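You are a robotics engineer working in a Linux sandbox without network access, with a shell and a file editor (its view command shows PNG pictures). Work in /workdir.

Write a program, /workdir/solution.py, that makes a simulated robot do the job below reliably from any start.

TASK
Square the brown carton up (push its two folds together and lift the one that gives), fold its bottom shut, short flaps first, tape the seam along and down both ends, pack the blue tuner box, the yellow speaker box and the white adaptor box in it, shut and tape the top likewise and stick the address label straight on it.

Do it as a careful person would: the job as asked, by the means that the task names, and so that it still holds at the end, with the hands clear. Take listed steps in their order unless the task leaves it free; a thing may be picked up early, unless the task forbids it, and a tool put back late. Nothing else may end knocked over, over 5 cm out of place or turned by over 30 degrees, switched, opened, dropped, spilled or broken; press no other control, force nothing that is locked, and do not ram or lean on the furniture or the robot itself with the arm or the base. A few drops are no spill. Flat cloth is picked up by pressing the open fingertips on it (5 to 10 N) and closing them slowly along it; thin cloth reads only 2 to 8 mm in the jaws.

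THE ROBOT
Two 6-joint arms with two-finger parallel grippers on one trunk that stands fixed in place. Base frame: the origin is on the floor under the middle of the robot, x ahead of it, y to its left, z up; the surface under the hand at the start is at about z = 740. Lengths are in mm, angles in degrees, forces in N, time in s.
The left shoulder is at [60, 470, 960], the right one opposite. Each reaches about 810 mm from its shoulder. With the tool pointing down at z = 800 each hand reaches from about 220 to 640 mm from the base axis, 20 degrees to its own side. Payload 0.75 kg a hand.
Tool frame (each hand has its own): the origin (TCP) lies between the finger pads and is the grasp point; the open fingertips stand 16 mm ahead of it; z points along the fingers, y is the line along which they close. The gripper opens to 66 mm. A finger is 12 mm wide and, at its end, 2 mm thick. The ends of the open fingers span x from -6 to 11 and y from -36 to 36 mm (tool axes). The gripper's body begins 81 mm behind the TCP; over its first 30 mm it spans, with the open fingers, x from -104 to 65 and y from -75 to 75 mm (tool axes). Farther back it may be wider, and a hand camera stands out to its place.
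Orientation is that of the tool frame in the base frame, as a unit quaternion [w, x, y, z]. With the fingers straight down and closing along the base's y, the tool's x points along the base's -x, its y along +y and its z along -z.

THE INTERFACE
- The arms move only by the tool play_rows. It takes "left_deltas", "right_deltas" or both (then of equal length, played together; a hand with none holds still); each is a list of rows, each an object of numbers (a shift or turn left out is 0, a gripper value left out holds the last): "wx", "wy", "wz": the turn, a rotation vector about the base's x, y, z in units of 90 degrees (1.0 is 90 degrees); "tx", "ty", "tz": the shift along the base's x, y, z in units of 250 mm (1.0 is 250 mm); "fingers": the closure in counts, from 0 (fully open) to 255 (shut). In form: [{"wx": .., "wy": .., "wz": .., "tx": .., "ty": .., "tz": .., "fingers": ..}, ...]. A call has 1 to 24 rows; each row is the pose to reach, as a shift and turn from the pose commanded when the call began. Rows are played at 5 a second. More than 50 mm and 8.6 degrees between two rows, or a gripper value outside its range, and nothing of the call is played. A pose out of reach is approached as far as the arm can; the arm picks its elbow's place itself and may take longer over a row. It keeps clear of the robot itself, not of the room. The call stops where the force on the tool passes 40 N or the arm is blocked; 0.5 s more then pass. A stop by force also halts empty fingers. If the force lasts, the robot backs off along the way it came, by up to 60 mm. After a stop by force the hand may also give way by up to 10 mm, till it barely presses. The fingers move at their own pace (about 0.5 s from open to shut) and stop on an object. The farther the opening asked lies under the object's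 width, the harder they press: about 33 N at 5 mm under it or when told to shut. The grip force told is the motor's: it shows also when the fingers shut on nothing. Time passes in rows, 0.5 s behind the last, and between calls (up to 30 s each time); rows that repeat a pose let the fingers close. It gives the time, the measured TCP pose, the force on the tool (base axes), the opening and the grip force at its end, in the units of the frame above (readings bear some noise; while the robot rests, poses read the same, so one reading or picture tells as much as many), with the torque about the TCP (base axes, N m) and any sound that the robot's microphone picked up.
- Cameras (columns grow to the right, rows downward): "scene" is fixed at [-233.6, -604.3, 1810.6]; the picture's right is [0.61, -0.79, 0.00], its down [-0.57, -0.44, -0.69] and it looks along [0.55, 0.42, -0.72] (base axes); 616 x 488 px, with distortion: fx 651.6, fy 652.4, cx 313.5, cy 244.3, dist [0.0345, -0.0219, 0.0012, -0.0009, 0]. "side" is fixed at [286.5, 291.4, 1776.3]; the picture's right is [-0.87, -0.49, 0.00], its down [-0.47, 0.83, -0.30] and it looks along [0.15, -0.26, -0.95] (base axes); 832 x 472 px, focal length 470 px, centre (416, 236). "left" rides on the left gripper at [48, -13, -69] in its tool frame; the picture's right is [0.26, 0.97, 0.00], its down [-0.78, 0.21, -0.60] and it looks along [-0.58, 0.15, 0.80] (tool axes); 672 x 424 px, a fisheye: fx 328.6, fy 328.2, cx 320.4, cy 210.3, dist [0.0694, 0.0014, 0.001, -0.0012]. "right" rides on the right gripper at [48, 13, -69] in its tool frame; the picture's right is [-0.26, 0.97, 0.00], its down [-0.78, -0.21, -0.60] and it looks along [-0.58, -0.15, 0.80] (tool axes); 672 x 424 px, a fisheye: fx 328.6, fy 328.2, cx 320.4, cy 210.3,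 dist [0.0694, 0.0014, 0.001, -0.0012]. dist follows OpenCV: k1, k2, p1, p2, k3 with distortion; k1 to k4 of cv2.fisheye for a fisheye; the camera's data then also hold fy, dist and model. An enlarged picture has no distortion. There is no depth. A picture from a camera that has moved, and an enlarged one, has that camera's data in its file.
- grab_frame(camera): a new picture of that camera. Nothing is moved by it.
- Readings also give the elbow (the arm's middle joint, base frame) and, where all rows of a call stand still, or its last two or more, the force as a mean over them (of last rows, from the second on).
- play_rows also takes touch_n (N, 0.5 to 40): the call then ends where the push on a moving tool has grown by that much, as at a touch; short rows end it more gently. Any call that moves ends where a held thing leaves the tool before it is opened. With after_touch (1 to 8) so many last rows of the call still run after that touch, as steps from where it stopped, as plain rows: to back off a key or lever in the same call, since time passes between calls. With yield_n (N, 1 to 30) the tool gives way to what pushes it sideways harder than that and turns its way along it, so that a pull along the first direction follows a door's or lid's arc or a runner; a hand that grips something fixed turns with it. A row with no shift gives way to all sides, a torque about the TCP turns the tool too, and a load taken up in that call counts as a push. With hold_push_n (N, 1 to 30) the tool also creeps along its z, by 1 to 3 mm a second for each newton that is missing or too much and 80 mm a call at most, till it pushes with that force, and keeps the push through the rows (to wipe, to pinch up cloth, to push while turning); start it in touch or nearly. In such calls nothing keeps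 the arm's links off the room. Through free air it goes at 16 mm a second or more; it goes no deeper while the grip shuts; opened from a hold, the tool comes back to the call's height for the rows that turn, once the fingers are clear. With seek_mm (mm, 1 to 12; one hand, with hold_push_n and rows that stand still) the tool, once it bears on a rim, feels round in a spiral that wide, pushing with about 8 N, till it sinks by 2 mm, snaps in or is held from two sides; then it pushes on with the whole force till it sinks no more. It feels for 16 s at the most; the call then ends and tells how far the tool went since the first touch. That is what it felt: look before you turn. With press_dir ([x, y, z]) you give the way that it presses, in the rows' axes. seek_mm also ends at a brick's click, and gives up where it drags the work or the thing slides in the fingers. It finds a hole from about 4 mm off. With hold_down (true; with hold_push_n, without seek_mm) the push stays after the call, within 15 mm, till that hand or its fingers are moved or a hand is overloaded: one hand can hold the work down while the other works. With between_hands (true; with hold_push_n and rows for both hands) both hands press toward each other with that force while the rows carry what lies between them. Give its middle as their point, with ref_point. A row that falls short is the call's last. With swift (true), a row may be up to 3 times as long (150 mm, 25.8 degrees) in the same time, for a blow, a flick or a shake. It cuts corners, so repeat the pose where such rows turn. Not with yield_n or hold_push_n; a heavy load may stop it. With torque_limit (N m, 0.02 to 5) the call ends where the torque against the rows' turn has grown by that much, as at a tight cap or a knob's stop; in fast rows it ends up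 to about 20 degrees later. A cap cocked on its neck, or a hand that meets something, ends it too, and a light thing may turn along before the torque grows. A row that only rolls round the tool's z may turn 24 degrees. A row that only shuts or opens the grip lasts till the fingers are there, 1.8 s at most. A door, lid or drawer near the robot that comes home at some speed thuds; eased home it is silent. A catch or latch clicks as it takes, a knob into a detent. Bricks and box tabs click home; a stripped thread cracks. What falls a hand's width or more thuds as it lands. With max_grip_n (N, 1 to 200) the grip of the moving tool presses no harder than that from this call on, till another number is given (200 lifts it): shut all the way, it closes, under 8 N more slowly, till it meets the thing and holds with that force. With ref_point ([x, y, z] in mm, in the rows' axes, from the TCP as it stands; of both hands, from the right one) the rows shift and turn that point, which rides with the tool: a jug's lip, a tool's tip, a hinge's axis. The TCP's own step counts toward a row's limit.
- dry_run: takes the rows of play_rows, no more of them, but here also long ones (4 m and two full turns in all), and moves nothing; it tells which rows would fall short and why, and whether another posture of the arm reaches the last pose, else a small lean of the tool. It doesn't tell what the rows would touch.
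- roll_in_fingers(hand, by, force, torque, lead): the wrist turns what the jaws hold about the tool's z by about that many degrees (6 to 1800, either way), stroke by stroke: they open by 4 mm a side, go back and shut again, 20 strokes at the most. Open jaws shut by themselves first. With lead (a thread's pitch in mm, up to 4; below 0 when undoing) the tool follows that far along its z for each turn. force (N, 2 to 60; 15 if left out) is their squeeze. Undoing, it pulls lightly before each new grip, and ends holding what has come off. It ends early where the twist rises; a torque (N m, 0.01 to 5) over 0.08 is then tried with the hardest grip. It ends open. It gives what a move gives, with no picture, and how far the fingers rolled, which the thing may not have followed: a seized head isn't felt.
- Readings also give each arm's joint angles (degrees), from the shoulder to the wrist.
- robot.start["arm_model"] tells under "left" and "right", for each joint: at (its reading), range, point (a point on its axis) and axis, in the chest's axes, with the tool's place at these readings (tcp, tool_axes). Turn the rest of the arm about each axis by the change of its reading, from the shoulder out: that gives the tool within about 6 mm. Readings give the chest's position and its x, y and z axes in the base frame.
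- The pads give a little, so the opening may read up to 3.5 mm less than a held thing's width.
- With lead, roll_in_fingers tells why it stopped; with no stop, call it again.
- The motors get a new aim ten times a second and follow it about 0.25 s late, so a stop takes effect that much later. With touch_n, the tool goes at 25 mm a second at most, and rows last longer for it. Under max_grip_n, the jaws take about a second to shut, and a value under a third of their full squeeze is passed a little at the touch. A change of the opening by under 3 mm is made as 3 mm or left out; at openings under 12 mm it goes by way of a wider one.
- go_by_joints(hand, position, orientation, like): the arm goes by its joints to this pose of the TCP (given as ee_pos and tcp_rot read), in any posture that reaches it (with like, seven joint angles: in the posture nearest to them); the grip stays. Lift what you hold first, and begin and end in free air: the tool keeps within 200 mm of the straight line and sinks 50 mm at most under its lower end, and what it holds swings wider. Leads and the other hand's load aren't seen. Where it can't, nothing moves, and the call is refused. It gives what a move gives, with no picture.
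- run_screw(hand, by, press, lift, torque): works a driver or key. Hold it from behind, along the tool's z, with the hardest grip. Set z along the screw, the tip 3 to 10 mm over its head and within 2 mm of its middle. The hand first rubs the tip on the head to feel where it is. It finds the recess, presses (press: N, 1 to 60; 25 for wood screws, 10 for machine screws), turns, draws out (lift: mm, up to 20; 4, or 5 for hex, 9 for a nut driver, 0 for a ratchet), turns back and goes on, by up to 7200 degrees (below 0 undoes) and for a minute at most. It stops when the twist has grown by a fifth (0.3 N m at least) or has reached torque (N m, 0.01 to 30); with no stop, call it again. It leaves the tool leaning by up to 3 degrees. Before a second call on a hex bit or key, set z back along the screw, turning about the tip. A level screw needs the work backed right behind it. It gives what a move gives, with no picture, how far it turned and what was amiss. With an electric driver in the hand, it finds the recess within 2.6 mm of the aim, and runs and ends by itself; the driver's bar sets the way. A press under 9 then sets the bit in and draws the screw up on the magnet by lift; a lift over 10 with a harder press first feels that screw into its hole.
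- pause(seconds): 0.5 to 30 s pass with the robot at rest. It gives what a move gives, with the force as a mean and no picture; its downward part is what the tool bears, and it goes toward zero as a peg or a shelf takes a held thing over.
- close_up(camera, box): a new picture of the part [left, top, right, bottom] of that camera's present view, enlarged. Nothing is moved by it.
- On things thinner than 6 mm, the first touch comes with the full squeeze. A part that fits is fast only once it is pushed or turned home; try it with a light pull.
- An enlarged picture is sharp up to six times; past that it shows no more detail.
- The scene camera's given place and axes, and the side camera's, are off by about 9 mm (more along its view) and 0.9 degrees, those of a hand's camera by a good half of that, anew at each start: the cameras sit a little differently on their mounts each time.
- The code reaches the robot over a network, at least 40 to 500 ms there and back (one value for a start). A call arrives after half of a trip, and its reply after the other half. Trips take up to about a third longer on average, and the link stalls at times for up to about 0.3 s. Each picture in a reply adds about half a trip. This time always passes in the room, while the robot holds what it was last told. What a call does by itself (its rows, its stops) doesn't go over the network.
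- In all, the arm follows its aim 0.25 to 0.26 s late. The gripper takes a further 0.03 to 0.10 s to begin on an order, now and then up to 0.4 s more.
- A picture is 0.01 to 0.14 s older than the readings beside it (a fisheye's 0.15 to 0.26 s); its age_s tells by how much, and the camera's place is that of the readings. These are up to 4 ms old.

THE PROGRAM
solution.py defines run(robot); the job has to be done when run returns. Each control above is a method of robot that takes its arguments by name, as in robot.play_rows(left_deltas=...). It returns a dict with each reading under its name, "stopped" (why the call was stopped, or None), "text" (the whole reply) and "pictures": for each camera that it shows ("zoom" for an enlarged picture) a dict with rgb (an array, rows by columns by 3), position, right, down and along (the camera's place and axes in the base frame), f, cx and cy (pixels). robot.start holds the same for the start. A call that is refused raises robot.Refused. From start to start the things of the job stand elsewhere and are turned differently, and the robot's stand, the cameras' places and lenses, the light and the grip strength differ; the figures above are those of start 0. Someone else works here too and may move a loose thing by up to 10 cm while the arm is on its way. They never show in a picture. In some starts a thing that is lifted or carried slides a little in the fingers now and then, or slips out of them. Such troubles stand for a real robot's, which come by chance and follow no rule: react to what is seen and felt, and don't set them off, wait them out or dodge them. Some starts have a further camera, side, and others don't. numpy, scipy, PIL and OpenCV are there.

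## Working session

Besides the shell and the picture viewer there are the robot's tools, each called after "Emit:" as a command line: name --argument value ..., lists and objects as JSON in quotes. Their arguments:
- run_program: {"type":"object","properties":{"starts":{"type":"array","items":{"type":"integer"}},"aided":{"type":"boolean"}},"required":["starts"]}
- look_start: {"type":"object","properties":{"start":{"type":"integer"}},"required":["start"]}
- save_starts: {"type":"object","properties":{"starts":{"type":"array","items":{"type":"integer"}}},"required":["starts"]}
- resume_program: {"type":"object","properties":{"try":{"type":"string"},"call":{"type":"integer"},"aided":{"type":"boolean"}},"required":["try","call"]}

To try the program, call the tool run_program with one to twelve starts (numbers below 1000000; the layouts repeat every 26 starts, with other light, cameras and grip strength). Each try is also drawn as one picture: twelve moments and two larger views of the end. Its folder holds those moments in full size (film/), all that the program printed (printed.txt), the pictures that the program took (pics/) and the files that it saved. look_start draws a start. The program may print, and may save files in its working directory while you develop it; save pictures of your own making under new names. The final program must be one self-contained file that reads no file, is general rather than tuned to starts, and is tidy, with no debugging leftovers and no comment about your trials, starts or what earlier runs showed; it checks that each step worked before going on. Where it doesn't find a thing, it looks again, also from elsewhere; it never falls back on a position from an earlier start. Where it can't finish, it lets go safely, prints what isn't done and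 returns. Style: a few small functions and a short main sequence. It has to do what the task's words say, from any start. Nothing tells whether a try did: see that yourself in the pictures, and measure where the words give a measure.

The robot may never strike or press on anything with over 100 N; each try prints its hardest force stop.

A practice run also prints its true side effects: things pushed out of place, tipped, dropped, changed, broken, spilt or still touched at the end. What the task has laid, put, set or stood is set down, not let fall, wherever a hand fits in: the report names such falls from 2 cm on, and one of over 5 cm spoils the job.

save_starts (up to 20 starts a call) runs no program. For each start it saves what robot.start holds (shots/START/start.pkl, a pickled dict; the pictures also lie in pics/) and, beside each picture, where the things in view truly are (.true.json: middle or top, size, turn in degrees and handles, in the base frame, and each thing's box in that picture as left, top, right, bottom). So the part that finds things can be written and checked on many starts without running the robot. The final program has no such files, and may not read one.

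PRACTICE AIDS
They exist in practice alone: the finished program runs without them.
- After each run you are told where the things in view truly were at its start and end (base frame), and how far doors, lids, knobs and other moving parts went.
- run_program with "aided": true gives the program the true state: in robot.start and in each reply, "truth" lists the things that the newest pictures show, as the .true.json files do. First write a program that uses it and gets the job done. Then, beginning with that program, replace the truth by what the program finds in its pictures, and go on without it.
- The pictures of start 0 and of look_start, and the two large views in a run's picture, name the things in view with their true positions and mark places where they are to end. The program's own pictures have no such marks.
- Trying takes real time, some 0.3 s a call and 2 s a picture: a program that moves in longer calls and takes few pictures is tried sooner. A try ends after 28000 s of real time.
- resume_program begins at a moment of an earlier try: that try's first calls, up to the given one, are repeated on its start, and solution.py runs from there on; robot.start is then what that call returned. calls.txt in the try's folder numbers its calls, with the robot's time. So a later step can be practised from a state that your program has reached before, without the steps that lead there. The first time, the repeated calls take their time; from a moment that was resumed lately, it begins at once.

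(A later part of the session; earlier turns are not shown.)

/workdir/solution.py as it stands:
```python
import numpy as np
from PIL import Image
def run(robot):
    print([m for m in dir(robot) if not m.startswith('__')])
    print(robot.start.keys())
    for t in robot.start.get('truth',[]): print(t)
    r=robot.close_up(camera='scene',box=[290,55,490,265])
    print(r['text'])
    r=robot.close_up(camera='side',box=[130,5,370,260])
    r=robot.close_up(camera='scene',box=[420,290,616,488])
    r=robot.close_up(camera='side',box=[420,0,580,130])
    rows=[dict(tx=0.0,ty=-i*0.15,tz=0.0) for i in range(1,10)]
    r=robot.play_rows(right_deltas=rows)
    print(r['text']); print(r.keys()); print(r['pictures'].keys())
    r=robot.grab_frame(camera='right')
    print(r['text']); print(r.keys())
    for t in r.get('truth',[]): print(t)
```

Emit:
run_program --starts '[0]' --aided true

```text
start 0: the program ran to its end; ended at 4 s after 6 calls; force stops 0; side effects: none; picture: runs/002_start0/film.png
truly, at the start (base frame, mm): brown carton middle [432.0, -24.0, 742.0], turned -88.0 degrees; blue tuner box middle [438.0, 407.0, 768.0], turned 5.0 degrees; brown carton inside top [387.0, -26.0, 829.0], turned -88.0 degrees; yellow speaker box middle [440.0, 312.0, 766.0], turned 1.0 degrees; white adaptor box middle [442.0, 212.0, 772.0], turned -2.0 degrees; address label middle [522.0, -402.0, 823.0], turned -89.0 degrees; order board middle [440.0, 302.0, 744.0], turned 1.0 degrees; brown carton front bottom flap middle [338.0, -27.0, 742.0], turned to -0.0 degrees (shut 90.0, open 0.0); brown carton back bottom flap middle [343.0, -197.0, 752.0], turned to 0.1 degrees (shut 90.0, open 0.0); brown carton left bottom flap middle [341.0, 8.0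, 749.0], turned to 0.1 degrees (shut 90.0, open 0.0); brown carton back wall middle [437.0, -194.0, 752.0], turned to 178.0 degrees (shut 90.0, open 0.0); brown carton left wall middle [431.0, 11.0, 749.0], turned to 2.0 degrees (shut 90.0, open 0.0); brown carton right bottom flap middle [348.0, -232.0, 745.0], turned to -0.1 degrees (shut 90.0, open 0.0); brown carton right wall middle [438.0, -230.0, 745.0], turned to 2.0 degrees (shut 90.0, open 0.0); brown carton left top flap middle [521.0, 14.0, 749.0], turned to 0.1 degrees (shut 90.0, open 0.0); brown carton front top flap middle [526.0, -21.0, 742.0], turned to -0.0 degrees (shut 90.0, open 0.0)
truly, at the end (base frame, mm): brown carton middle [432.0, -24.0, 742.0], turned -88.0 degrees; blue tuner box middle [438.0, 407.0, 768.0], turned 5.0 degrees; brown carton inside top [387.0, -26.0, 829.0], turned -88.0 degrees; yellow speaker box middle [440.0, 312.0, 766.0], turned 1.0 degrees; white adaptor box middle [442.0, 212.0, 772.0], turned -2.0 degrees; address label middle [522.0, -402.0, 823.0], turned -89.0 degrees; order board middle [440.0, 302.0, 744.0], turned 1.0 degrees; red tape gun middle [443.0, -531.0, 777.0], turned 1.0 degrees; packing board middle [453.0, -459.0, 744.0], turned -89.0 degrees; brown carton left bottom flap middle [341.0, 8.0, 749.0], turned to 0.1 degrees (shut 90.0, open 0.0); brown carton left wall middle [431.0, 11.0, 749.0], turned to 2.0 degrees (shut 90.0, open 0.0); label feeder middle [548.0, -402.0, 785.0], turned -89.0 degrees; brown carton front bottom flap middle [338.0, -27.0, 742.0], turned to -0.0 degrees (shut 90.0, open 0.0); brown carton left top flap middle [521.0, 14.0, 749.0], turned to 0.1 degrees (shut 90.0, open 0.0); brown carton right bottom flap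 middle [348.0, -232.0, 745.0], turned to -0.1 degrees (shut 90.0, open 0.0); brown carton right wall middle [438.0, -230.0, 745.0], turned to 2.0 degrees (shut 90.0, open 0.0)
truly, parts that move: brown carton front bottom flap turns from 90 (shut) to 0 (open) degrees: -0 at the start, -0 to -0 on the way, -0 at the end; brown carton back bottom flap turns from 90 (shut) to 0 (open) degrees: 0.1 at the start, 0.1 to 0.1 on the way, 0.1 at the end; brown carton left bottom flap turns from 90 (shut) to 0 (open) degrees: 0.1 at the start, 0.1 to 0.1 on the way, 0.1 at the end; brown carton back wall turns from 90 (shut) to 0 (open) degrees: 178 at the start, 178 to 178 on the way, 178 at the end; brown carton left wall turns from 90 (shut) to 0 (open) degrees: 2 at the start, 2 to 2 on the way, 2 at the end; brown carton right bottom flap turns from 90 (shut) to 0 (open) degrees: -0.1 at the start, -0.1 to -0.1 on the way, -0.1 at the end; brown carton right wall turns from 90 (shut) to 0 (open) degrees: 2 at the start, 2 to 2 on the way, 2 at the end; brown carton left top flap turns from 90 (shut) to 0 (open) degrees: 0.1 at the start, 0.1 to 0.1 on the way, 0.1 at the end
, 'size': [120.0, 50.0, 40.0], 'yaw': 5.0, 'tilt': 0, 'foot_top_z': [748.0, 788.0]}
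{'name': 'brown carton inside', 'top': [387.0, -26.0, 829.0], 'size': [228.0, 158.0], 'yaw': -88.0}
{'name': 'yellow speaker box', 'centre': [440.0, 312.0, 766.0], 'size': [110.0, 42.0, 36.0], 'yaw': 1.0, 'tilt': 0, 'foot_top_z': [748.0, 784.0]}
{'name': 'white adaptor box', 'centre': [442.0, 212.0, 772.0], 'size': [140.0, 54.0, 48.0], 'yaw': -2.0, 'tilt': 0, 'foot_top_z': [748.0, 796.0]}
{'name': 'address label', 'centre': [522.0, -402.0, 823.0], 'size': [76.0, 114.0, 0.0], 'yaw': -89.0, 'tilt': 0, 'foot_top_z': [822.0, 824.0]}
{'name': 'order board', 'centre': [440.0, 302.0, 744.0], 'size': [220.0, 340.0, 8.0], 'yaw': 1.0, 'tilt': 0, 'foot_top_z': [740.0, 748.0]}
{'name': 'red tape gun', 'centre': [443.0, -531.0, 777.0], 'size': [307.0, 125.0, 58.0], 'yaw': 1.0, 'tilt': 0, 'foot_top_z': [748.0, 806.0], 'handles': [[349.0, -550.0, 777.0]]}
{'name': 'packing board', 'centre': [453.0, -459.0, 744.0], 'size': [260.0, 340.0, 8.0], 'yaw': -89.0, 'tilt': 0, 'foot_top_z': [740.0, 748.0]}
{'name': 'brown carton left bottom flap', 'centre': [341.0, 8.0, 749.0], 'handles': [[307.0, -21.0, 749.0]], 'moves': 'turns', 'axis': [0.03, -1.0, 0.03], 'pivot': [384.0, 9.0, 749.0], 'now': 0.1, 'shut_open': [90.0, 0.0]}
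{'name': 'brown carton left wall', 'centre': [431.0, 11.0, 749.0], 'moves': 'turns', 'axis': [-1.0, -0.03, 0.0], 'pivot': [433.0, -74.0, 750.0], 'now': 2.0, 'shut_open': [90.0, 0.0]}
{'name': 'label feeder', 'centre': [548.0, -402.0, 785.0], 'size': [120.0, 118.0, 75.0], 'yaw': -89.0, 'tilt': 0, 'foot_top_z': [748.0, 823.0]}
{'name': 'brown carton front bottom flap', 'centre': [338.0, -27.0, 742.0], 'handles': [[302.0, 10.0, 742.0]], 'moves': 'turns', 'axis': [-0.03, 1.0, 0.0], 'pivot': [381.0, -26.0, 742.0], 'now': -0.0, 'shut_open': [90.0, 0.0]}
{'name': 'brown carton left top flap', 'centre': [521.0, 14.0, 749.0], 'handles': [[555.0, 15.0, 749.0]], 'moves': 'turns', 'axis': [-0.03, 1.0, -0.03], 'pivot': [477.0, 12.0, 749.0], 'now': 0.1, 'shut_open': [90.0, 0.0]}
{'name': 'brown carton right bottom flap', 'centre': [348.0, -232.0, 745.0], 'handles': [[313.0, -206.0, 744.0]], 'moves': 'turns', 'axis': [-0.03, 1.0, -0.03], 'pivot': [392.0, -231.0, 745.0], 'now': -0.1, 'shut_open': [90.0, 0.0]}
{'name': 'brown carton right wall', 'centre': [438.0, -230.0, 745.0], 'moves': 'turns', 'axis': [-1.0, -0.03, 0.0], 'pivot': [436.0, -144.0, 744.0], 'now': 2.0, 'shut_open': [90.0, 0.0]}
```

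Emit:
save_starts --starts '[13,14,15,16,17,18,19,20,21,22,23,24,25]'

```text
shots/13: start.pkl, pics/000_scene.true.json, pics/000_right.true.json, pics/000_left.true.json, pics/000_side.true.json
shots/14: start.pkl, pics/000_scene.true.json, pics/000_right.true.json, pics/000_left.true.json, pics/000_side.true.json
shots/15: start.pkl, pics/000_scene.true.json, pics/000_right.true.json, pics/000_left.true.json, pics/000_side.true.json
shots/16: start.pkl, pics/000_scene.true.json, pics/000_right.true.json, pics/000_left.true.json, pics/000_side.true.json
shots/17: start.pkl, pics/000_scene.true.json, pics/000_right.true.json, pics/000_left.true.json, pics/000_side.true.json
shots/18: start.pkl, pics/000_scene.true.json, pics/000_right.true.json, pics/000_left.true.json, pics/000_side.true.json
shots/19: start.pkl, pics/000_scene.true.json, pics/000_right.true.json, pics/000_left.true.json, pics/000_side.true.json
shots/20: start.pkl, pics/000_scene.true.json, pics/000_right.true.json, pics/000_left.true.json, pics/000_side.true.json
shots/21: start.pkl, pics/000_scene.true.json, pics/000_right.true.json, pics/000_left.true.json, pics/000_side.true.json
shots/22: start.pkl, pics/000_scene.true.json, pics/000_right.true.json, pics/000_left.true.json, pics/000_side.true.json
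shots/23: start.pkl, pics/000_scene.true.json, pics/000_right.true.json, pics/000_left.true.json, pics/000_side.true.json
shots/24: start.pkl, pics/000_scene.true.json, pics/000_right.true.json, pics/000_left.true.json, pics/000_side.true.json
shots/25: start.pkl, pics/000_scene.true.json, pics/000_right.true.json, pics/000_left.true.json, pics/000_side.true.json
```

```bash
cd /workdir; ls -R runs/002_start0 | head -60; cat runs/002_start0/calls.txt; cut -c1-400 runs/002_start0/printed.txt | grep -v "^{'name': '\(brown\|blue\|yellow\|white\)"
```

```text
runs/002_start0:
calls.txt
film
film.png
pics
printed.txt
solution.py

runs/002_start0/film:
00_0s.png
01_0s.png
02_0s.png
03_0s.png
04_0s.png
05_0s.png
06_4s.png
07_4s.png
08_4s.png
09_4s.png
10_4s.png
11_4s.png

runs/002_start0/pics:
000_left.json
000_left.png
000_right.json
000_right.png
000_scene.json
000_scene.png
000_side.json
000_side.png
001_zoom.json
001_zoom.png
002_zoom.json
002_zoom.png
003_zoom.json
003_zoom.png
004_zoom.json
004_zoom.png
006_right.json
006_right.png
1 0.1 s close_up
2 0.4 s close_up
3 0.7 s close_up
4 1.0 s close_up
5 3.6 s play_rows
6 3.7 s grab_frame
['Refused', '_answer', '_n', 'start']
dict_keys(['stopped', 'text', 'time', 'left_ee_pos', 'left_tcp_rot', 'left_force', 'left_ft_torque', 'left_finger_gap', 'left_grip_force', 'left_joint angles', 'left_elbow', 'right_ee_pos', 'right_tcp_rot', 'right_force', 'right_ft_torque', 'right_finger_gap', 'right_grip_force', 'right_joint angles', 'right_elbow', 'chest position', 'chest axes', 'truth', 'pictures', 'arm_model'])
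{'name': 'address label', 'centre': [522.0, -402.0, 823.0], 'size': [76.0, 114.0, 0.0], 'yaw': -89.0, 'tilt': 0, 'foot_top_z': [822.0, 824.0]}
{'name': 'order board', 'centre': [440.0, 302.0, 744.0], 'size': [220.0, 340.0, 8.0], 'yaw': 1.0, 'tilt': 0, 'foot_top_z': [740.0, 748.0]}
2.33 times; it has an f, cx and cy of its own
time: 3.6
left_ee_pos: [371.0, 193.0, 1017.5]
left_tcp_rot: [-0.006, -0.001, 1.0, 0.004]
left_force: [-2.3, 2.8, -2.0]
left_ft_torque: [-0.06, -0.15, -0.01]
left_finger_gap: 66.1
left_grip_force: 0.1
left_joint angles: [41.7, 12.0, 0.0, 82.6, 0.1, 86.3, 41.7]
left_elbow: [150.0, 390.1, 1241.0]
right_ee_pos: [344.4, -425.4, 1045.5]
right_tcp_rot: [-0.009, -0.003, 1.0, 0.002]
right_force: [8.9, 1.4, 0.9]
right_ft_torque: [0.04, -0.24, -0.02]
right_finger_gap: 66.1
right_grip_force: 0.0
right_joint angles: [8.6, -12.7, 0.0, 106.6, 0.3, 87.1, 8.3]
right_elbow: [52.2, -471.0, 1265.9]
right joints allow a turn about the tool's z of: [160.0, -180.0]
chest position: [0.0, 0.1, 960.2]
chest axes: [[1.0, 0.0, 0.0], [0.0, 1.0, 0.0], [0.0, 0.0, 1.0]]
dict_keys(['stopped', 'text', 'time', 'left_ee_pos', 'left_tcp_rot', 'left_force', 'left_ft_torque', 'left_finger_gap', 'left_grip_force', 'left_joint angles', 'left_elbow', 'right_ee_pos', 'right_tcp_rot', 'right_force', 'right_ft_torque', 'right_finger_gap', 'right_grip_force', 'right_joint angles', 'right_elbow', "right joints allow a turn about the tool's z of", 'chest position', 'chest axes',
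dict_keys([])
taken
dict_keys(['stopped', 'text', 'taken', 'truth', 'pictures'])
{'name': 'address label', 'centre': [522.0, -402.0, 823.0], 'size': [76.0, 114.0, 0.0], 'yaw': -89.0, 'tilt': 0, 'foot_top_z': [822.0, 824.0]}
{'name': 'order board', 'centre': [440.0, 302.0, 744.0], 'size': [220.0, 340.0, 8.0], 'yaw': 1.0, 'tilt': 0, 'foot_top_z': [740.0, 748.0]}
{'name': 'red tape gun', 'centre': [443.0, -531.0, 777.0], 'size': [307.0, 125.0, 58.0], 'yaw': 1.0, 'tilt': 0, 'foot_top_z': [748.0, 806.0], 'handles': [[349.0, -550.0, 777.0]]}
{'name': 'packing board', 'centre': [453.0, -459.0, 744.0], 'size': [260.0, 340.0, 8.0], 'yaw': -89.0, 'tilt': 0, 'foot_top_z': [740.0, 748.0]}
{'name': 'label feeder', 'centre': [548.0, -402.0, 785.0], 'size': [120.0, 118.0, 75.0], 'yaw': -89.0, 'tilt': 0, 'foot_top_z': [748.0, 823.0]}
```

View /workdir/runs/002_start0/pics/001_zoom.png

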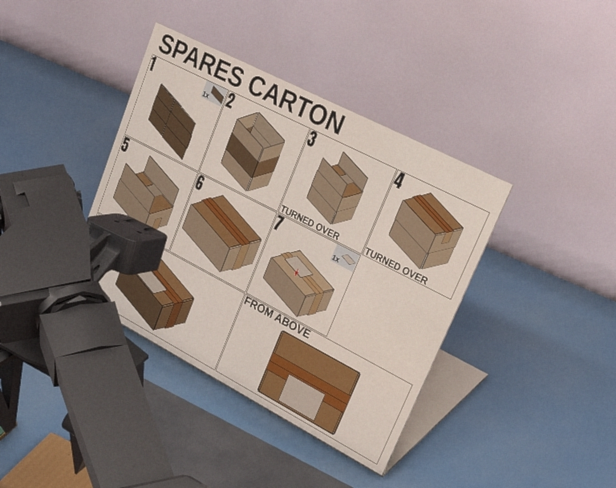

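View /workdir/runs/002_start0/pics/003_zoom.png

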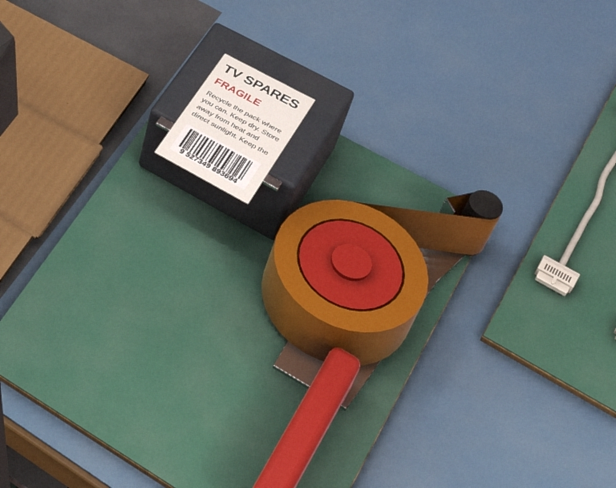

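View /workdir/runs/002_start0/pics/006_right.png

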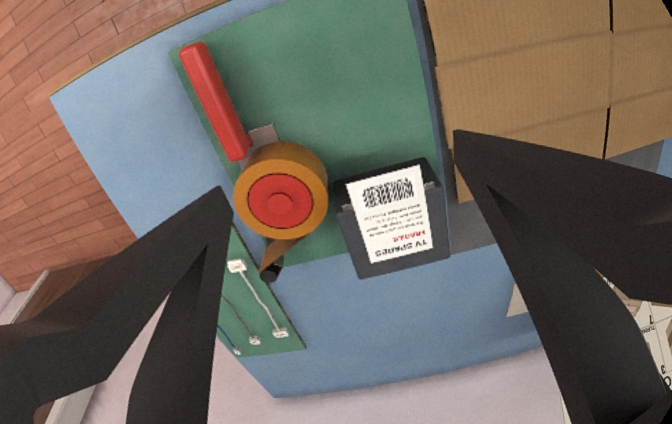

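View /workdir/runs/002_start0/film.png

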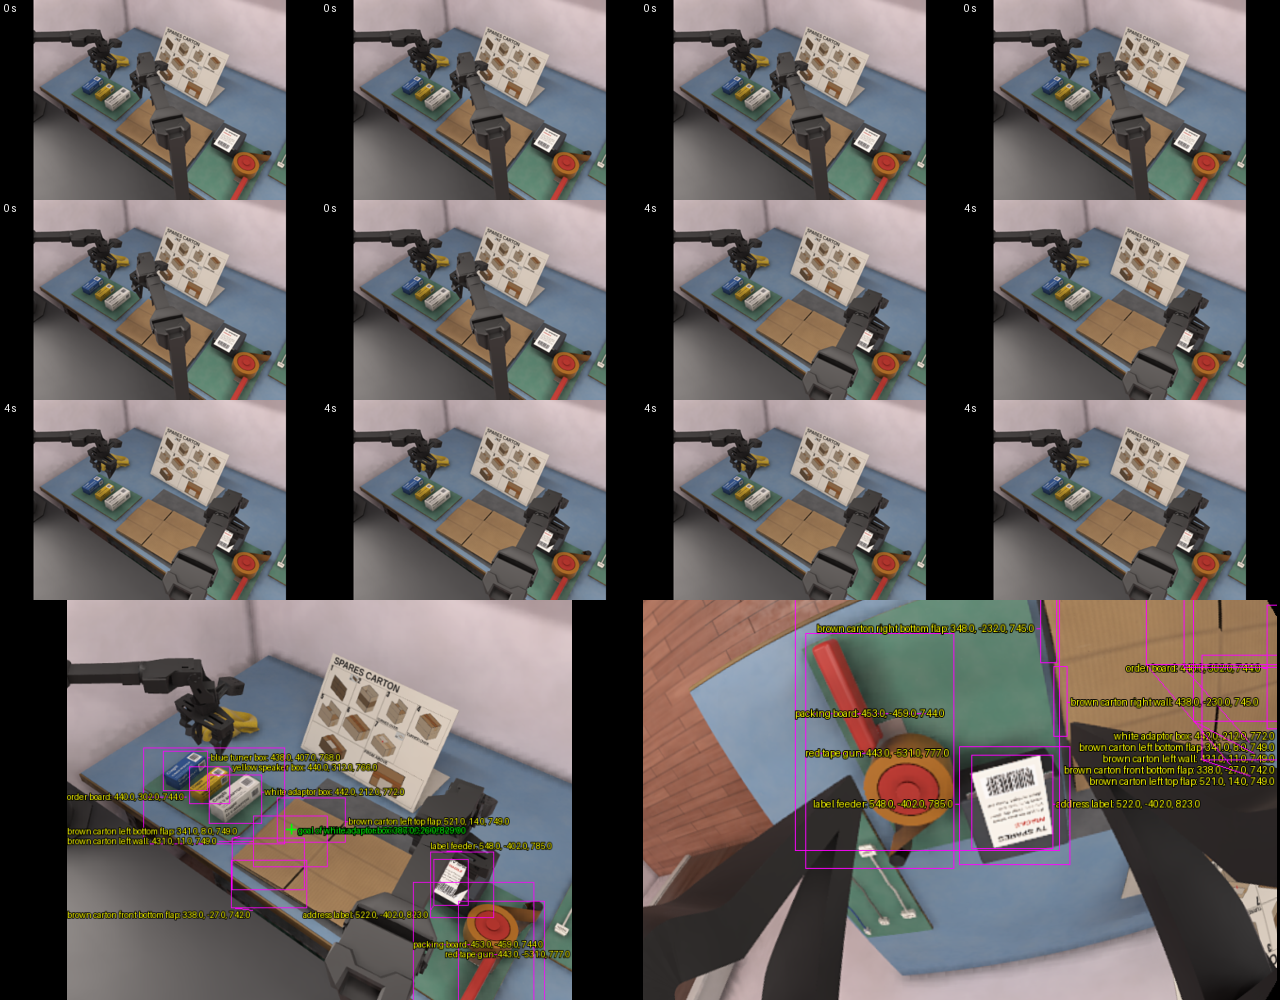

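```bash
mkdir -p /workdir/dev; cd /workdir/dev; cat > core.py <<'E'
import numpy as np
import cv2
from scipy.spatial.transform import Rotation as Rot

np.set_printoptions(precision=1, suppress=True, linewidth=200)
X, Y, Z = np.eye(3)

def unit(v):
    v = np.asarray(v, float)
    return v / np.linalg.norm(v)

def turn(axis, deg):
    return Rot.from_rotvec(unit(axis) * np.radians(deg)).as_matrix()

def pose(p, R=np.eye(3)):
    T = np.eye(4); T[:3, :3] = R; T[:3, 3] = p
    return T

def aim(z, y=None, x=None):
    z = unit(z)
    if y is None:
        y = np.cross(z, x)
    y = unit(np.asarray(y, float) - z * np.dot(y, z))
    return np.column_stack([np.cross(y, z), y, z])

def rotvec(R):
    return np.degrees(Rot.from_matrix(R).as_rotvec())

def blend(A, B, s):
    w = Rot.from_matrix(B[:3, :3] @ A[:3, :3].T).as_rotvec()
    return pose(A[:3, 3] + s * (B[:3, 3] - A[:3, 3]), Rot.from_rotvec(w * s).as_matrix() @ A[:3, :3])

def gap(A, B):
    return np.linalg.norm(A[:3, 3] - B[:3, 3]), np.linalg.norm(rotvec(B[:3, :3] @ A[:3, :3].T))

def quat(R):
    x, y, z, w = Rot.from_matrix(R).as_quat()
    return [float(w), float(x), float(y), float(z)]

class Bot:
    def __init__(self, robot):
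        self.robot = robot
        self.last = robot.start
        self.cmd = {h: self.at(h) for h in ('left', 'right')}
        self.verbose = True

    def at(self, h):
        w, x, y, z = self.last[h + '_tcp_rot']
        return pose(self.last[h + '_ee_pos'], Rot.from_quat([x, y, z, w]).as_matrix())

    def force(self, h):
        return np.array(self.last[h + '_force'])

    def report(self, hands):
        r = self.last
        for h in hands:
            A = self.at(h)
            print('  t=%.1f' % r['time'], h[0], 'at', A[:3, 3], 'err', A[:3, 3] - self.cmd[h][:3, 3], rotvec(A[:3, :3] @ self.cmd[h][:3, :3].T), 'F', self.force(h), 'gap', r[h + '_finger_gap'], 'q', np.round(r[h + '_joint angles']), r['stopped'] or '', r.get('sound', ''))

    def play(self, paths, **kw):
        """paths: hand -> list of (pose, fingers or None), of equal lengths."""
        n = len(next(iter(paths.values())))
        for i in range(0, n, 24):
            args = {}
            for h, path in paths.items():
                C = self.cmd[h]; rows = []
                for T, f in path[i:i + 24]:
                    t = (T[:3, 3] - C[:3, 3]) / 250; w = rotvec(T[:3, :3] @ C[:3, :3].T) / 90
                    row = dict(zip(('tx', 'ty', 'tz', 'wx', 'wy', 'wz'), map(float, [*t, *w])))
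                    if f is not None: row['fingers'] = int(f)
                    rows.append(row)
                args[h + '_deltas'] = rows
            self.last = self.robot.play_rows(**args, **kw)
            for h, path in paths.items():
                self.cmd[h] = path[i:i + 24][-1][0]
            if self.verbose: self.report(paths)
            if self.last['stopped']:
                for h in paths: self.cmd[h] = self.at(h)
                return False
        return True

    def move(self, left=None, right=None, mm=40, deg=7, lf=None, rf=None, **kw):
        goals = {h: (g if isinstance(g, list) else [g]) for h, g in (('left', left), ('right', right)) if g is not None}
        fing = {'left': lf, 'right': rf}
        paths = {h: [] for h in goals}; prev = dict(self.cmd)
        for k in range(max(map(len, goals.values()))):
            nxt = {h: g[min(k, len(g) - 1)] for h, g in goals.items()}
            n = max(int(np.ceil(max(d / mm, a / deg, 1e-3))) for d, a in (gap(prev[h], nxt[h]) for h in goals))
            for h in goals:
                paths[h] += [(blend(prev[h], nxt[h], (i + 1) / n), fing[h]) for i in range(n)]
                prev[h] = nxt[h]
        return self.play(paths, **kw)

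    def joints(self, h, T, like=None):
        kw = {} if like is None else {'like': [float(a) for a in like]}
        self.last = self.robot.go_by_joints(hand=h, position=[float(a) for a in T[:3, 3]], orientation=quat(T[:3, :3]), **kw)
        self.cmd[h] = T
        if self.verbose: self.report([h])

    def shot(self, cam, box=None):
        r = self.robot.grab_frame(camera=cam) if box is None else self.robot.close_up(camera=cam, box=[int(b) for b in box])
        self.truth = {t['name']: t for t in r.get('truth', [])}
        return next(iter(r['pictures'].values()))

CAM = {'left': (np.array([48., -13, -69]), unit([-0.58, 0.15, 0.80])), 'right': (np.array([48., 13, -69]), unit([-0.58, -0.15, 0.80]))}
E
cat > kin.py <<'E'
import numpy as np, pickle
from core import *
M = pickle.load(open('/workdir/shots/0/start.pkl','rb'))['arm_model']
def fk(h, q, allp=False):
    m = M[h]; T = np.eye(4); pts=[]
    for i in range(7):
        pts.append((T @ np.r_[m['point'][i],1])[:3]+[0,0,960])
        if i == 2: continue
        R = turn(m['axis'][i], q[i] - m['at'][i]); p = np.array(m['point'][i])
        T = T @ pose(p - R @ p, R)
    T = T @ pose(m['tcp'], np.array(m['tool_axes']).T)
    T[2, 3] += 960
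    return (T,pts) if allp else T
if __name__=='__main__':
    for h in ('left','right'):
        for q in ([0,0,0,90,0,0,0],[10,0,0,90,0,0,0],[0,10,0,90,0,0,0],[0,0,0,100,0,0,0],[0,0,0,90,10,0,0],[0,0,0,90,0,10,0],[0,0,0,90,0,0,10],[0,0,0,0,0,0,0]):
            T,p=fk(h,q,True); np.set_printoptions(precision=3); print(h,q,T[:3,3],T[:3,0],T[:3,2],p[3],p[5])
E
python3 kin.py
cat > mk.sh <<'E'
#!/bin/bash
# usage: mk.sh exp.py  -> concatenates the library files and the experiment into solution.py
cd /workdir/dev; cat "$@" | grep -v '^from \(core\|kin\|arm\|see\|steps\) import' > ../solution.py
E
chmod +x mk.sh
cat > e1.py <<'E'
def look_from(h, eye, target, up):
    """tool pose such that camera at eye looks at target"""
    c, a = CAM[h]
    Rc = aim(a, x=[1,0,0])
    Rw = aim(np.array(target,float)-eye, x=up)
    R = Rw @ Rc.T
    return pose(np.array(eye,float) - R @ c, R)
def run(robot):
    b = Bot(robot)
    D = aim(-Z, Y)
    b.move(right=pose([380,-500,950], D), rf=0)
    b.shot('right')
    b.move(right=pose([560,-520,900], D))
    b.shot('right'); b.shot('right',[200,60,460,230])
    b.move(right=pose([430,-480,900], D))
    b.shot('right')
    R = turn(Z,-90) @ D
    b.move(right=pose([430,-420,900], R))
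    b.shot('right')
    b.move(right=pose([530,-440,900], R))
    b.shot('right')
    b.move(right=pose([530,-560,900], D))
    R = turn(Z,90) @ D
    b.move(right=pose([530,-640,860], R))
    b.shot('right')
    b.move(right=pose([400,-640,860], R))
    b.shot('right')
    b.move(right=pose([400,-500,1000], D))
    b.move(left=pose([560,0,1000], turn(Y,-40)@D))
    b.shot('left')
    b.shot('scene',[470,340,600,450])
    b.shot('side',[450,0,560,70])
E
./mk.sh core.py e1.py
```

```text
left [0, 0, 0, 90, 0, 0, 0] [ 619.393  469.978 1260.106] [ 0.001 -0.001 -1.   ] [1.    0.    0.001] [ 119.615  470.    1259.965] [ 419.573  469.957 1260.035]
left [10, 0, 0, 90, 0, 0, 0] [ 610.891  372.841 1260.106] [ 0.001 -0.001 -1.   ] [ 0.985 -0.174  0.001] [ 118.709  459.648 1259.965] [ 414.103  407.519 1260.035]
left [0, 10, 0, 90, 0, 0, 0] [ 663.007  469.98  1158.409] [-0.173 -0.001 -0.985] [ 0.985  0.    -0.173] [ 170.798  470.002 1245.056] [ 466.211  469.959 1193.038]
left [0, 0, 0, 100, 0, 0, 0] [ 611.825  469.978 1173.318] [-0.173 -0.001 -0.985] [ 0.985  0.    -0.173] [ 119.615  470.    1259.965] [ 415.028  469.957 1207.947]
left [0, 0, 0, 90, 10, 0, 0] [ 619.393  469.998 1260.112] [ 0.001 -0.174 -0.985] [1.    0.    0.001] [ 119.615  470.    1259.965] [ 419.573  469.963 1260.046]
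left [0, 0, 0, 90, 0, 10, 0] [ 616.37   469.976 1225.407] [-0.173 -0.001 -0.985] [ 0.985  0.    -0.173] [ 119.615  470.    1259.965] [ 419.573  469.957 1260.035]
left [0, 0, 0, 90, 0, 0, 10] [ 619.393  469.997 1260.112] [ 0.001 -0.174 -0.985] [1.    0.    0.001] [ 119.615  470.    1259.965] [ 419.573  469.957 1260.035]
left [0, 0, 0, 0, 0, 0, 0] [ 119.474  469.959 1759.743] [ 1.    -0.001  0.001] [-0.001 -0.     1.   ] [ 119.615  470.    1259.965] [ 119.545  469.946 1559.923]
right [0, 0, 0, 90, 0, 0, 0] [ 619.277 -469.982 1260.105] [ 0.001  0.001 -1.   ] [1.    0.    0.001] [ 119.623 -469.995 1260.016] [ 419.563 -470.023 1260.008]
right [10, 0, 0, 90, 0, 0, 0] [ 610.777 -372.865 1260.105] [ 0.001  0.001 -1.   ] [0.985 0.174 0.001] [ 118.716 -459.641 1260.016] [ 414.104 -407.585 1260.008]
right [0, 10, 0, 90, 0, 0, 0] [ 662.893 -469.98  1158.428] [-0.173  0.001 -0.985] [ 0.985  0.    -0.173] [ 170.814 -469.992 1245.105] [ 466.196 -470.021 1193.012]
right [0, 0, 0, 100, 0, 0, 0] [ 611.702 -469.983 1173.339] [-0.173  0.001 -0.985] [ 0.985  0.    -0.173] [ 119.623 -469.995 1260.016] [ 415.004 -470.023 1207.924]
right [0, 0, 0, 90, 10, 0, 0] [ 619.277 -469.997 1260.102] [ 0.001  0.175 -0.985] [ 1.    -0.     0.001] [ 119.623 -469.995 1260.016] [ 419.563 -470.022 1260.001]
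right [0, 0, 0, 90, 0, 10, 0] [ 616.26  -469.98  1225.423] [-0.173  0.001 -0.985] [ 0.985  0.    -0.173] [ 119.623 -469.995 1260.016] [ 419.563 -470.023 1260.008]
right [0, 0, 0, 90, 0, 0, 10] [ 619.277 -469.993 1260.098] [ 0.001  0.175 -0.985] [ 1.    -0.     0.001] [ 119.623 -469.995 1260.016] [ 419.563 -470.023 1260.008]
right [0, 0, 0, 0, 0, 0, 0] [ 119.534 -470.005 1759.671] [1.    0.001 0.001] [-0.001 -0.     1.   ] [ 119.623 -469.995 1260.016] [ 119.631 -470.037 1559.956]
```

Emit:
run_program --starts '[0]'

```text
start 0: the program ran to its end; ended at 27 s after 21 calls; force stops 0; side effects: none; picture: runs/004_start0/film.png
truly, at the start (base frame, mm): brown carton middle [432.0, -24.0, 742.0], turned -88.0 degrees; blue tuner box middle [438.0, 407.0, 768.0], turned 5.0 degrees; brown carton inside top [387.0, -26.0, 829.0], turned -88.0 degrees; yellow speaker box middle [440.0, 312.0, 766.0], turned 1.0 degrees; white adaptor box middle [442.0, 212.0, 772.0], turned -2.0 degrees; address label middle [522.0, -402.0, 823.0], turned -89.0 degrees; order board middle [440.0, 302.0, 744.0], turned 1.0 degrees; brown carton front bottom flap middle [338.0, -27.0, 742.0], turned to -0.0 degrees (shut 90.0, open 0.0); brown carton back bottom flap middle [343.0, -197.0, 752.0], turned to 0.1 degrees (shut 90.0, open 0.0); brown carton left bottom flap middle [341.0, 8.0, 749.0], turned to 0.1 degrees (shut 90.0, open 0.0); brown carton back wall middle [437.0, -194.0, 752.0], turned to 178.0 degrees (shut 90.0, open 0.0); brown carton left wall middle [431.0, 11.0, 749.0], turned to 2.0 degrees (shut 90.0, open 0.0); brown carton right bottom flap middle [348.0, -232.0, 745.0], turned to -0.1 degrees (shut 90.0, open 0.0); brown carton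 right wall middle [438.0, -230.0, 745.0], turned to 2.0 degrees (shut 90.0, open 0.0); brown carton left top flap middle [521.0, 14.0, 749.0], turned to 0.1 degrees (shut 90.0, open 0.0); brown carton front top flap middle [526.0, -21.0, 742.0], turned to -0.0 degrees (shut 90.0, open 0.0)
truly, at the end (base frame, mm): brown carton middle [432.0, -24.0, 742.0], turned -88.0 degrees; blue tuner box middle [438.0, 407.0, 768.0], turned 5.0 degrees; brown carton inside top [387.0, -26.0, 829.0], turned -88.0 degrees; yellow speaker box middle [440.0, 312.0, 766.0], turned 1.0 degrees; white adaptor box middle [442.0, 212.0, 772.0], turned -2.0 degrees; address label middle [522.0, -402.0, 823.0], turned -89.0 degrees; red tape gun middle [443.0, -531.0, 777.0], turned 1.0 degrees; brown carton left top flap middle [521.0, 14.0, 749.0], turned to 0.1 degrees (shut 90.0, open 0.0); packing board middle [453.0, -459.0, 744.0], turned -89.0 degrees; brown carton front top flap middle [526.0, -21.0, 742.0], turned to -0.0 degrees (shut 90.0, open 0.0); brown carton left wall middle [431.0, 11.0, 749.0], turned to 2.0 degrees (shut 90.0, open 0.0); label feeder middle [548.0, -402.0, 785.0], turned -89.0 degrees; brown carton left bottom flap middle [341.0, 8.0, 749.0], turned to 0.1 degrees (shut 90.0, open 0.0); brown carton front bottom flap middle [338.0, -27.0, 742.0], turned to -0.0 degrees (shut 90.0, open 0.0); brown carton back top flap middle [531.0, -191.0, 752.0], turned to 0.1 degrees (shut 90.0, open 0.0); leaflet middle [822.0, 10.0, 873.0], turned -94.0 degrees
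truly, parts that move: brown carton front bottom flap turns from 90 (shut) to 0 (open) degrees: -0 at the start, -0 to -0 on the way, -0 at the end; brown carton back bottom flap turns from 90 (shut) to 0 (open) degrees: 0.1 at the start, 0.1 to 0.1 on the way, 0.1 at the end; brown carton left bottom flap turns from 90 (shut) to 0 (open) degrees: 0.1 at the start, 0.1 to 0.1 on the way, 0.1 at the end; brown carton back wall turns from 90 (shut) to 0 (open) degrees: 178 at the start, 178 to 178 on the way, 178 at the end; brown carton left wall turns from 90 (shut) to 0 (open) degrees: 2 at the start, 2 to 2 on the way, 2 at the end; brown carton right bottom flap turns from 90 (shut) to 0 (open) degrees: -0.1 at the start, -0.1 to -0.1 on the way, -0.1 at the end; brown carton right wall turns from 90 (shut) to 0 (open) degrees: 2 at the start, 2 to 2 on the way, 2 at the end; brown carton left top flap turns from 90 (shut) to 0 (open) degrees: 0.1 at the start, 0.1 to 0.1 on the way, 0.1 at the end
  t=2.9 r at [ 376.9 -498.7  962.9] err [-3.1  1.3 12.9] [ 1.  -0.7 -0. ] F [ 0.2 -0.2  3.4] gap 66.1 q [ -6.  -5.   0. 115.   1.  70.  -6.]  
  t=4.8 r at [ 554.2 -520.5  902.7] err [-5.8 -0.5  2.7] [1.1 0.  0. ] F [-13.4   2.1  -2.3] gap 66.1 q [-6. 32.  0. 74.  1. 74. -7.]  
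  t=6.8 r at [ 430.4 -484.4  897.3] err [ 0.4 -4.4 -2.7] [ 1.1  1.4 -0.1] F [10.5 -0.9 -0.9] gap 66.1 q [ -3.  11.   0. 109.   1.  62.  -3.]  
  t=10.3 r at [ 423.9 -422.3  898.3] err [-6.1 -2.3 -1.7] [-0.9  1.1 -0. ] F [-3.9 -1.3 -4.4] gap 66.1 q [  8.  10.   0. 110.  -1.  62.  98.]  
  t=12.0 r at [ 525.1 -438.2  904.3] err [-4.9  1.8  4.3] [-0.8 -0.2 -0.2] F [-11.9  -0.8  -1.3] gap 66.1 q [ 4. 26.  0. 84. -1. 70. 95.]  
  t=15.5 r at [ 525.5 -557.7  904.8] err [-4.5  2.3  4.8] [ 0.9  0.  -0.3] F [-12.6   2.9  -2.1] gap 66.1 q [-11.  27.   0.  81.   1.  72. -11.]  
  t=18.8 r at [ 525.5 -636.7  864.4] err [-4.5  3.3  4.4] [ 1.1  2.  -0.2] F [-12.    4.8  -0.5] gap 66.1 q [ -20.   35.    0.   76.    0.   71. -110.]  
  t=20.6 r at [ 397.8 -639.8  854.9] err [-2.2  0.2 -5.1] [1.6 3.1 0. ] F [ 9.1 -3.3 -2.3] gap 66.1 q [ -27.   17.    0.  108.    0.   58. -117.]  
  t=24.1 r at [ 397.2 -501.8  994.2] err [-2.8 -1.8 -5.8] [1.5 1.7 0.1] F [-0.1 -0.3 -5.3] gap 66.1 q [ -6.  -1.   0. 104.   1.  79.  -7.]  
  t=26.4 l at [534.3  29.1 997.5] err [-25.7  29.1  -2.5] [ 0.2  6.  -0.4] F [-5.6  6.3 -0.5] gap 66.1 q [ 50.  58.   0.  15. -26.  85.  47.]
```

```bash
cd /workdir; cat > dev/mont.py <<'E'
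#!/usr/bin/env python3
"""mont.py RUN pattern... [-c cols] [-s scale] -> /tmp/m.png"""
import sys, glob, os
from PIL import Image, ImageDraw
a=sys.argv[1:]; cols=3; sc=1.0; out='/tmp/m.png'
if '-c' in a: i=a.index('-c'); cols=int(a[i+1]); del a[i:i+2]
if '-s' in a: i=a.index('-s'); sc=float(a[i+1]); del a[i:i+2]
if '-o' in a: i=a.index('-o'); out=a[i+1]; del a[i:i+2]
run=a[0]
if run=='last': d=sorted(glob.glob('/workdir/runs/*'),key=lambda p:(int(os.path.basename(p).split('_')[0]),os.path.getmtime(p)))[-1]
else: d=sorted(glob.glob(f'/workdir/runs/{run}*'))[-1]
fs=[]
for p in a[1:]:
    fs+=sorted(f for f in (glob.glob(f'{d}/pics/{p}*') or glob.glob(f'{d}/{p}*')) if f.endswith(('.png','.jpg')) and (not os.path.basename(f).startswith('000') or p.startswith('000')))
ims=[Image.open(f).convert('RGB') for f in fs]
ims=[i.resize((int(i.size[0]*sc),int(i.size[1]*sc)),Image.LANCZOS) for i in ims]
W=max(i.size[0] for i in ims);H=max(i.size[1] for i in ims); cols=min(cols,len(ims))
o=Image.new('RGB',(W*cols,H*((len(ims)+cols-1)//cols)))
for k,(i,f) in enumerate(zip(ims,fs)):
    ImageDraw.Draw(i).text((3,3),os.path.basename(f)[:-4],fill=(0,255,0)); o.paste(i,((k%cols)*W,(k//cols)*H))
o.save(out); print(d,len(fs),o.size)
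E
chmod +x dev/mont.py; dev/mont.py last '0' -c 3
```

```text
/workdir/runs/004_start0 11 (2496, 2688)
```

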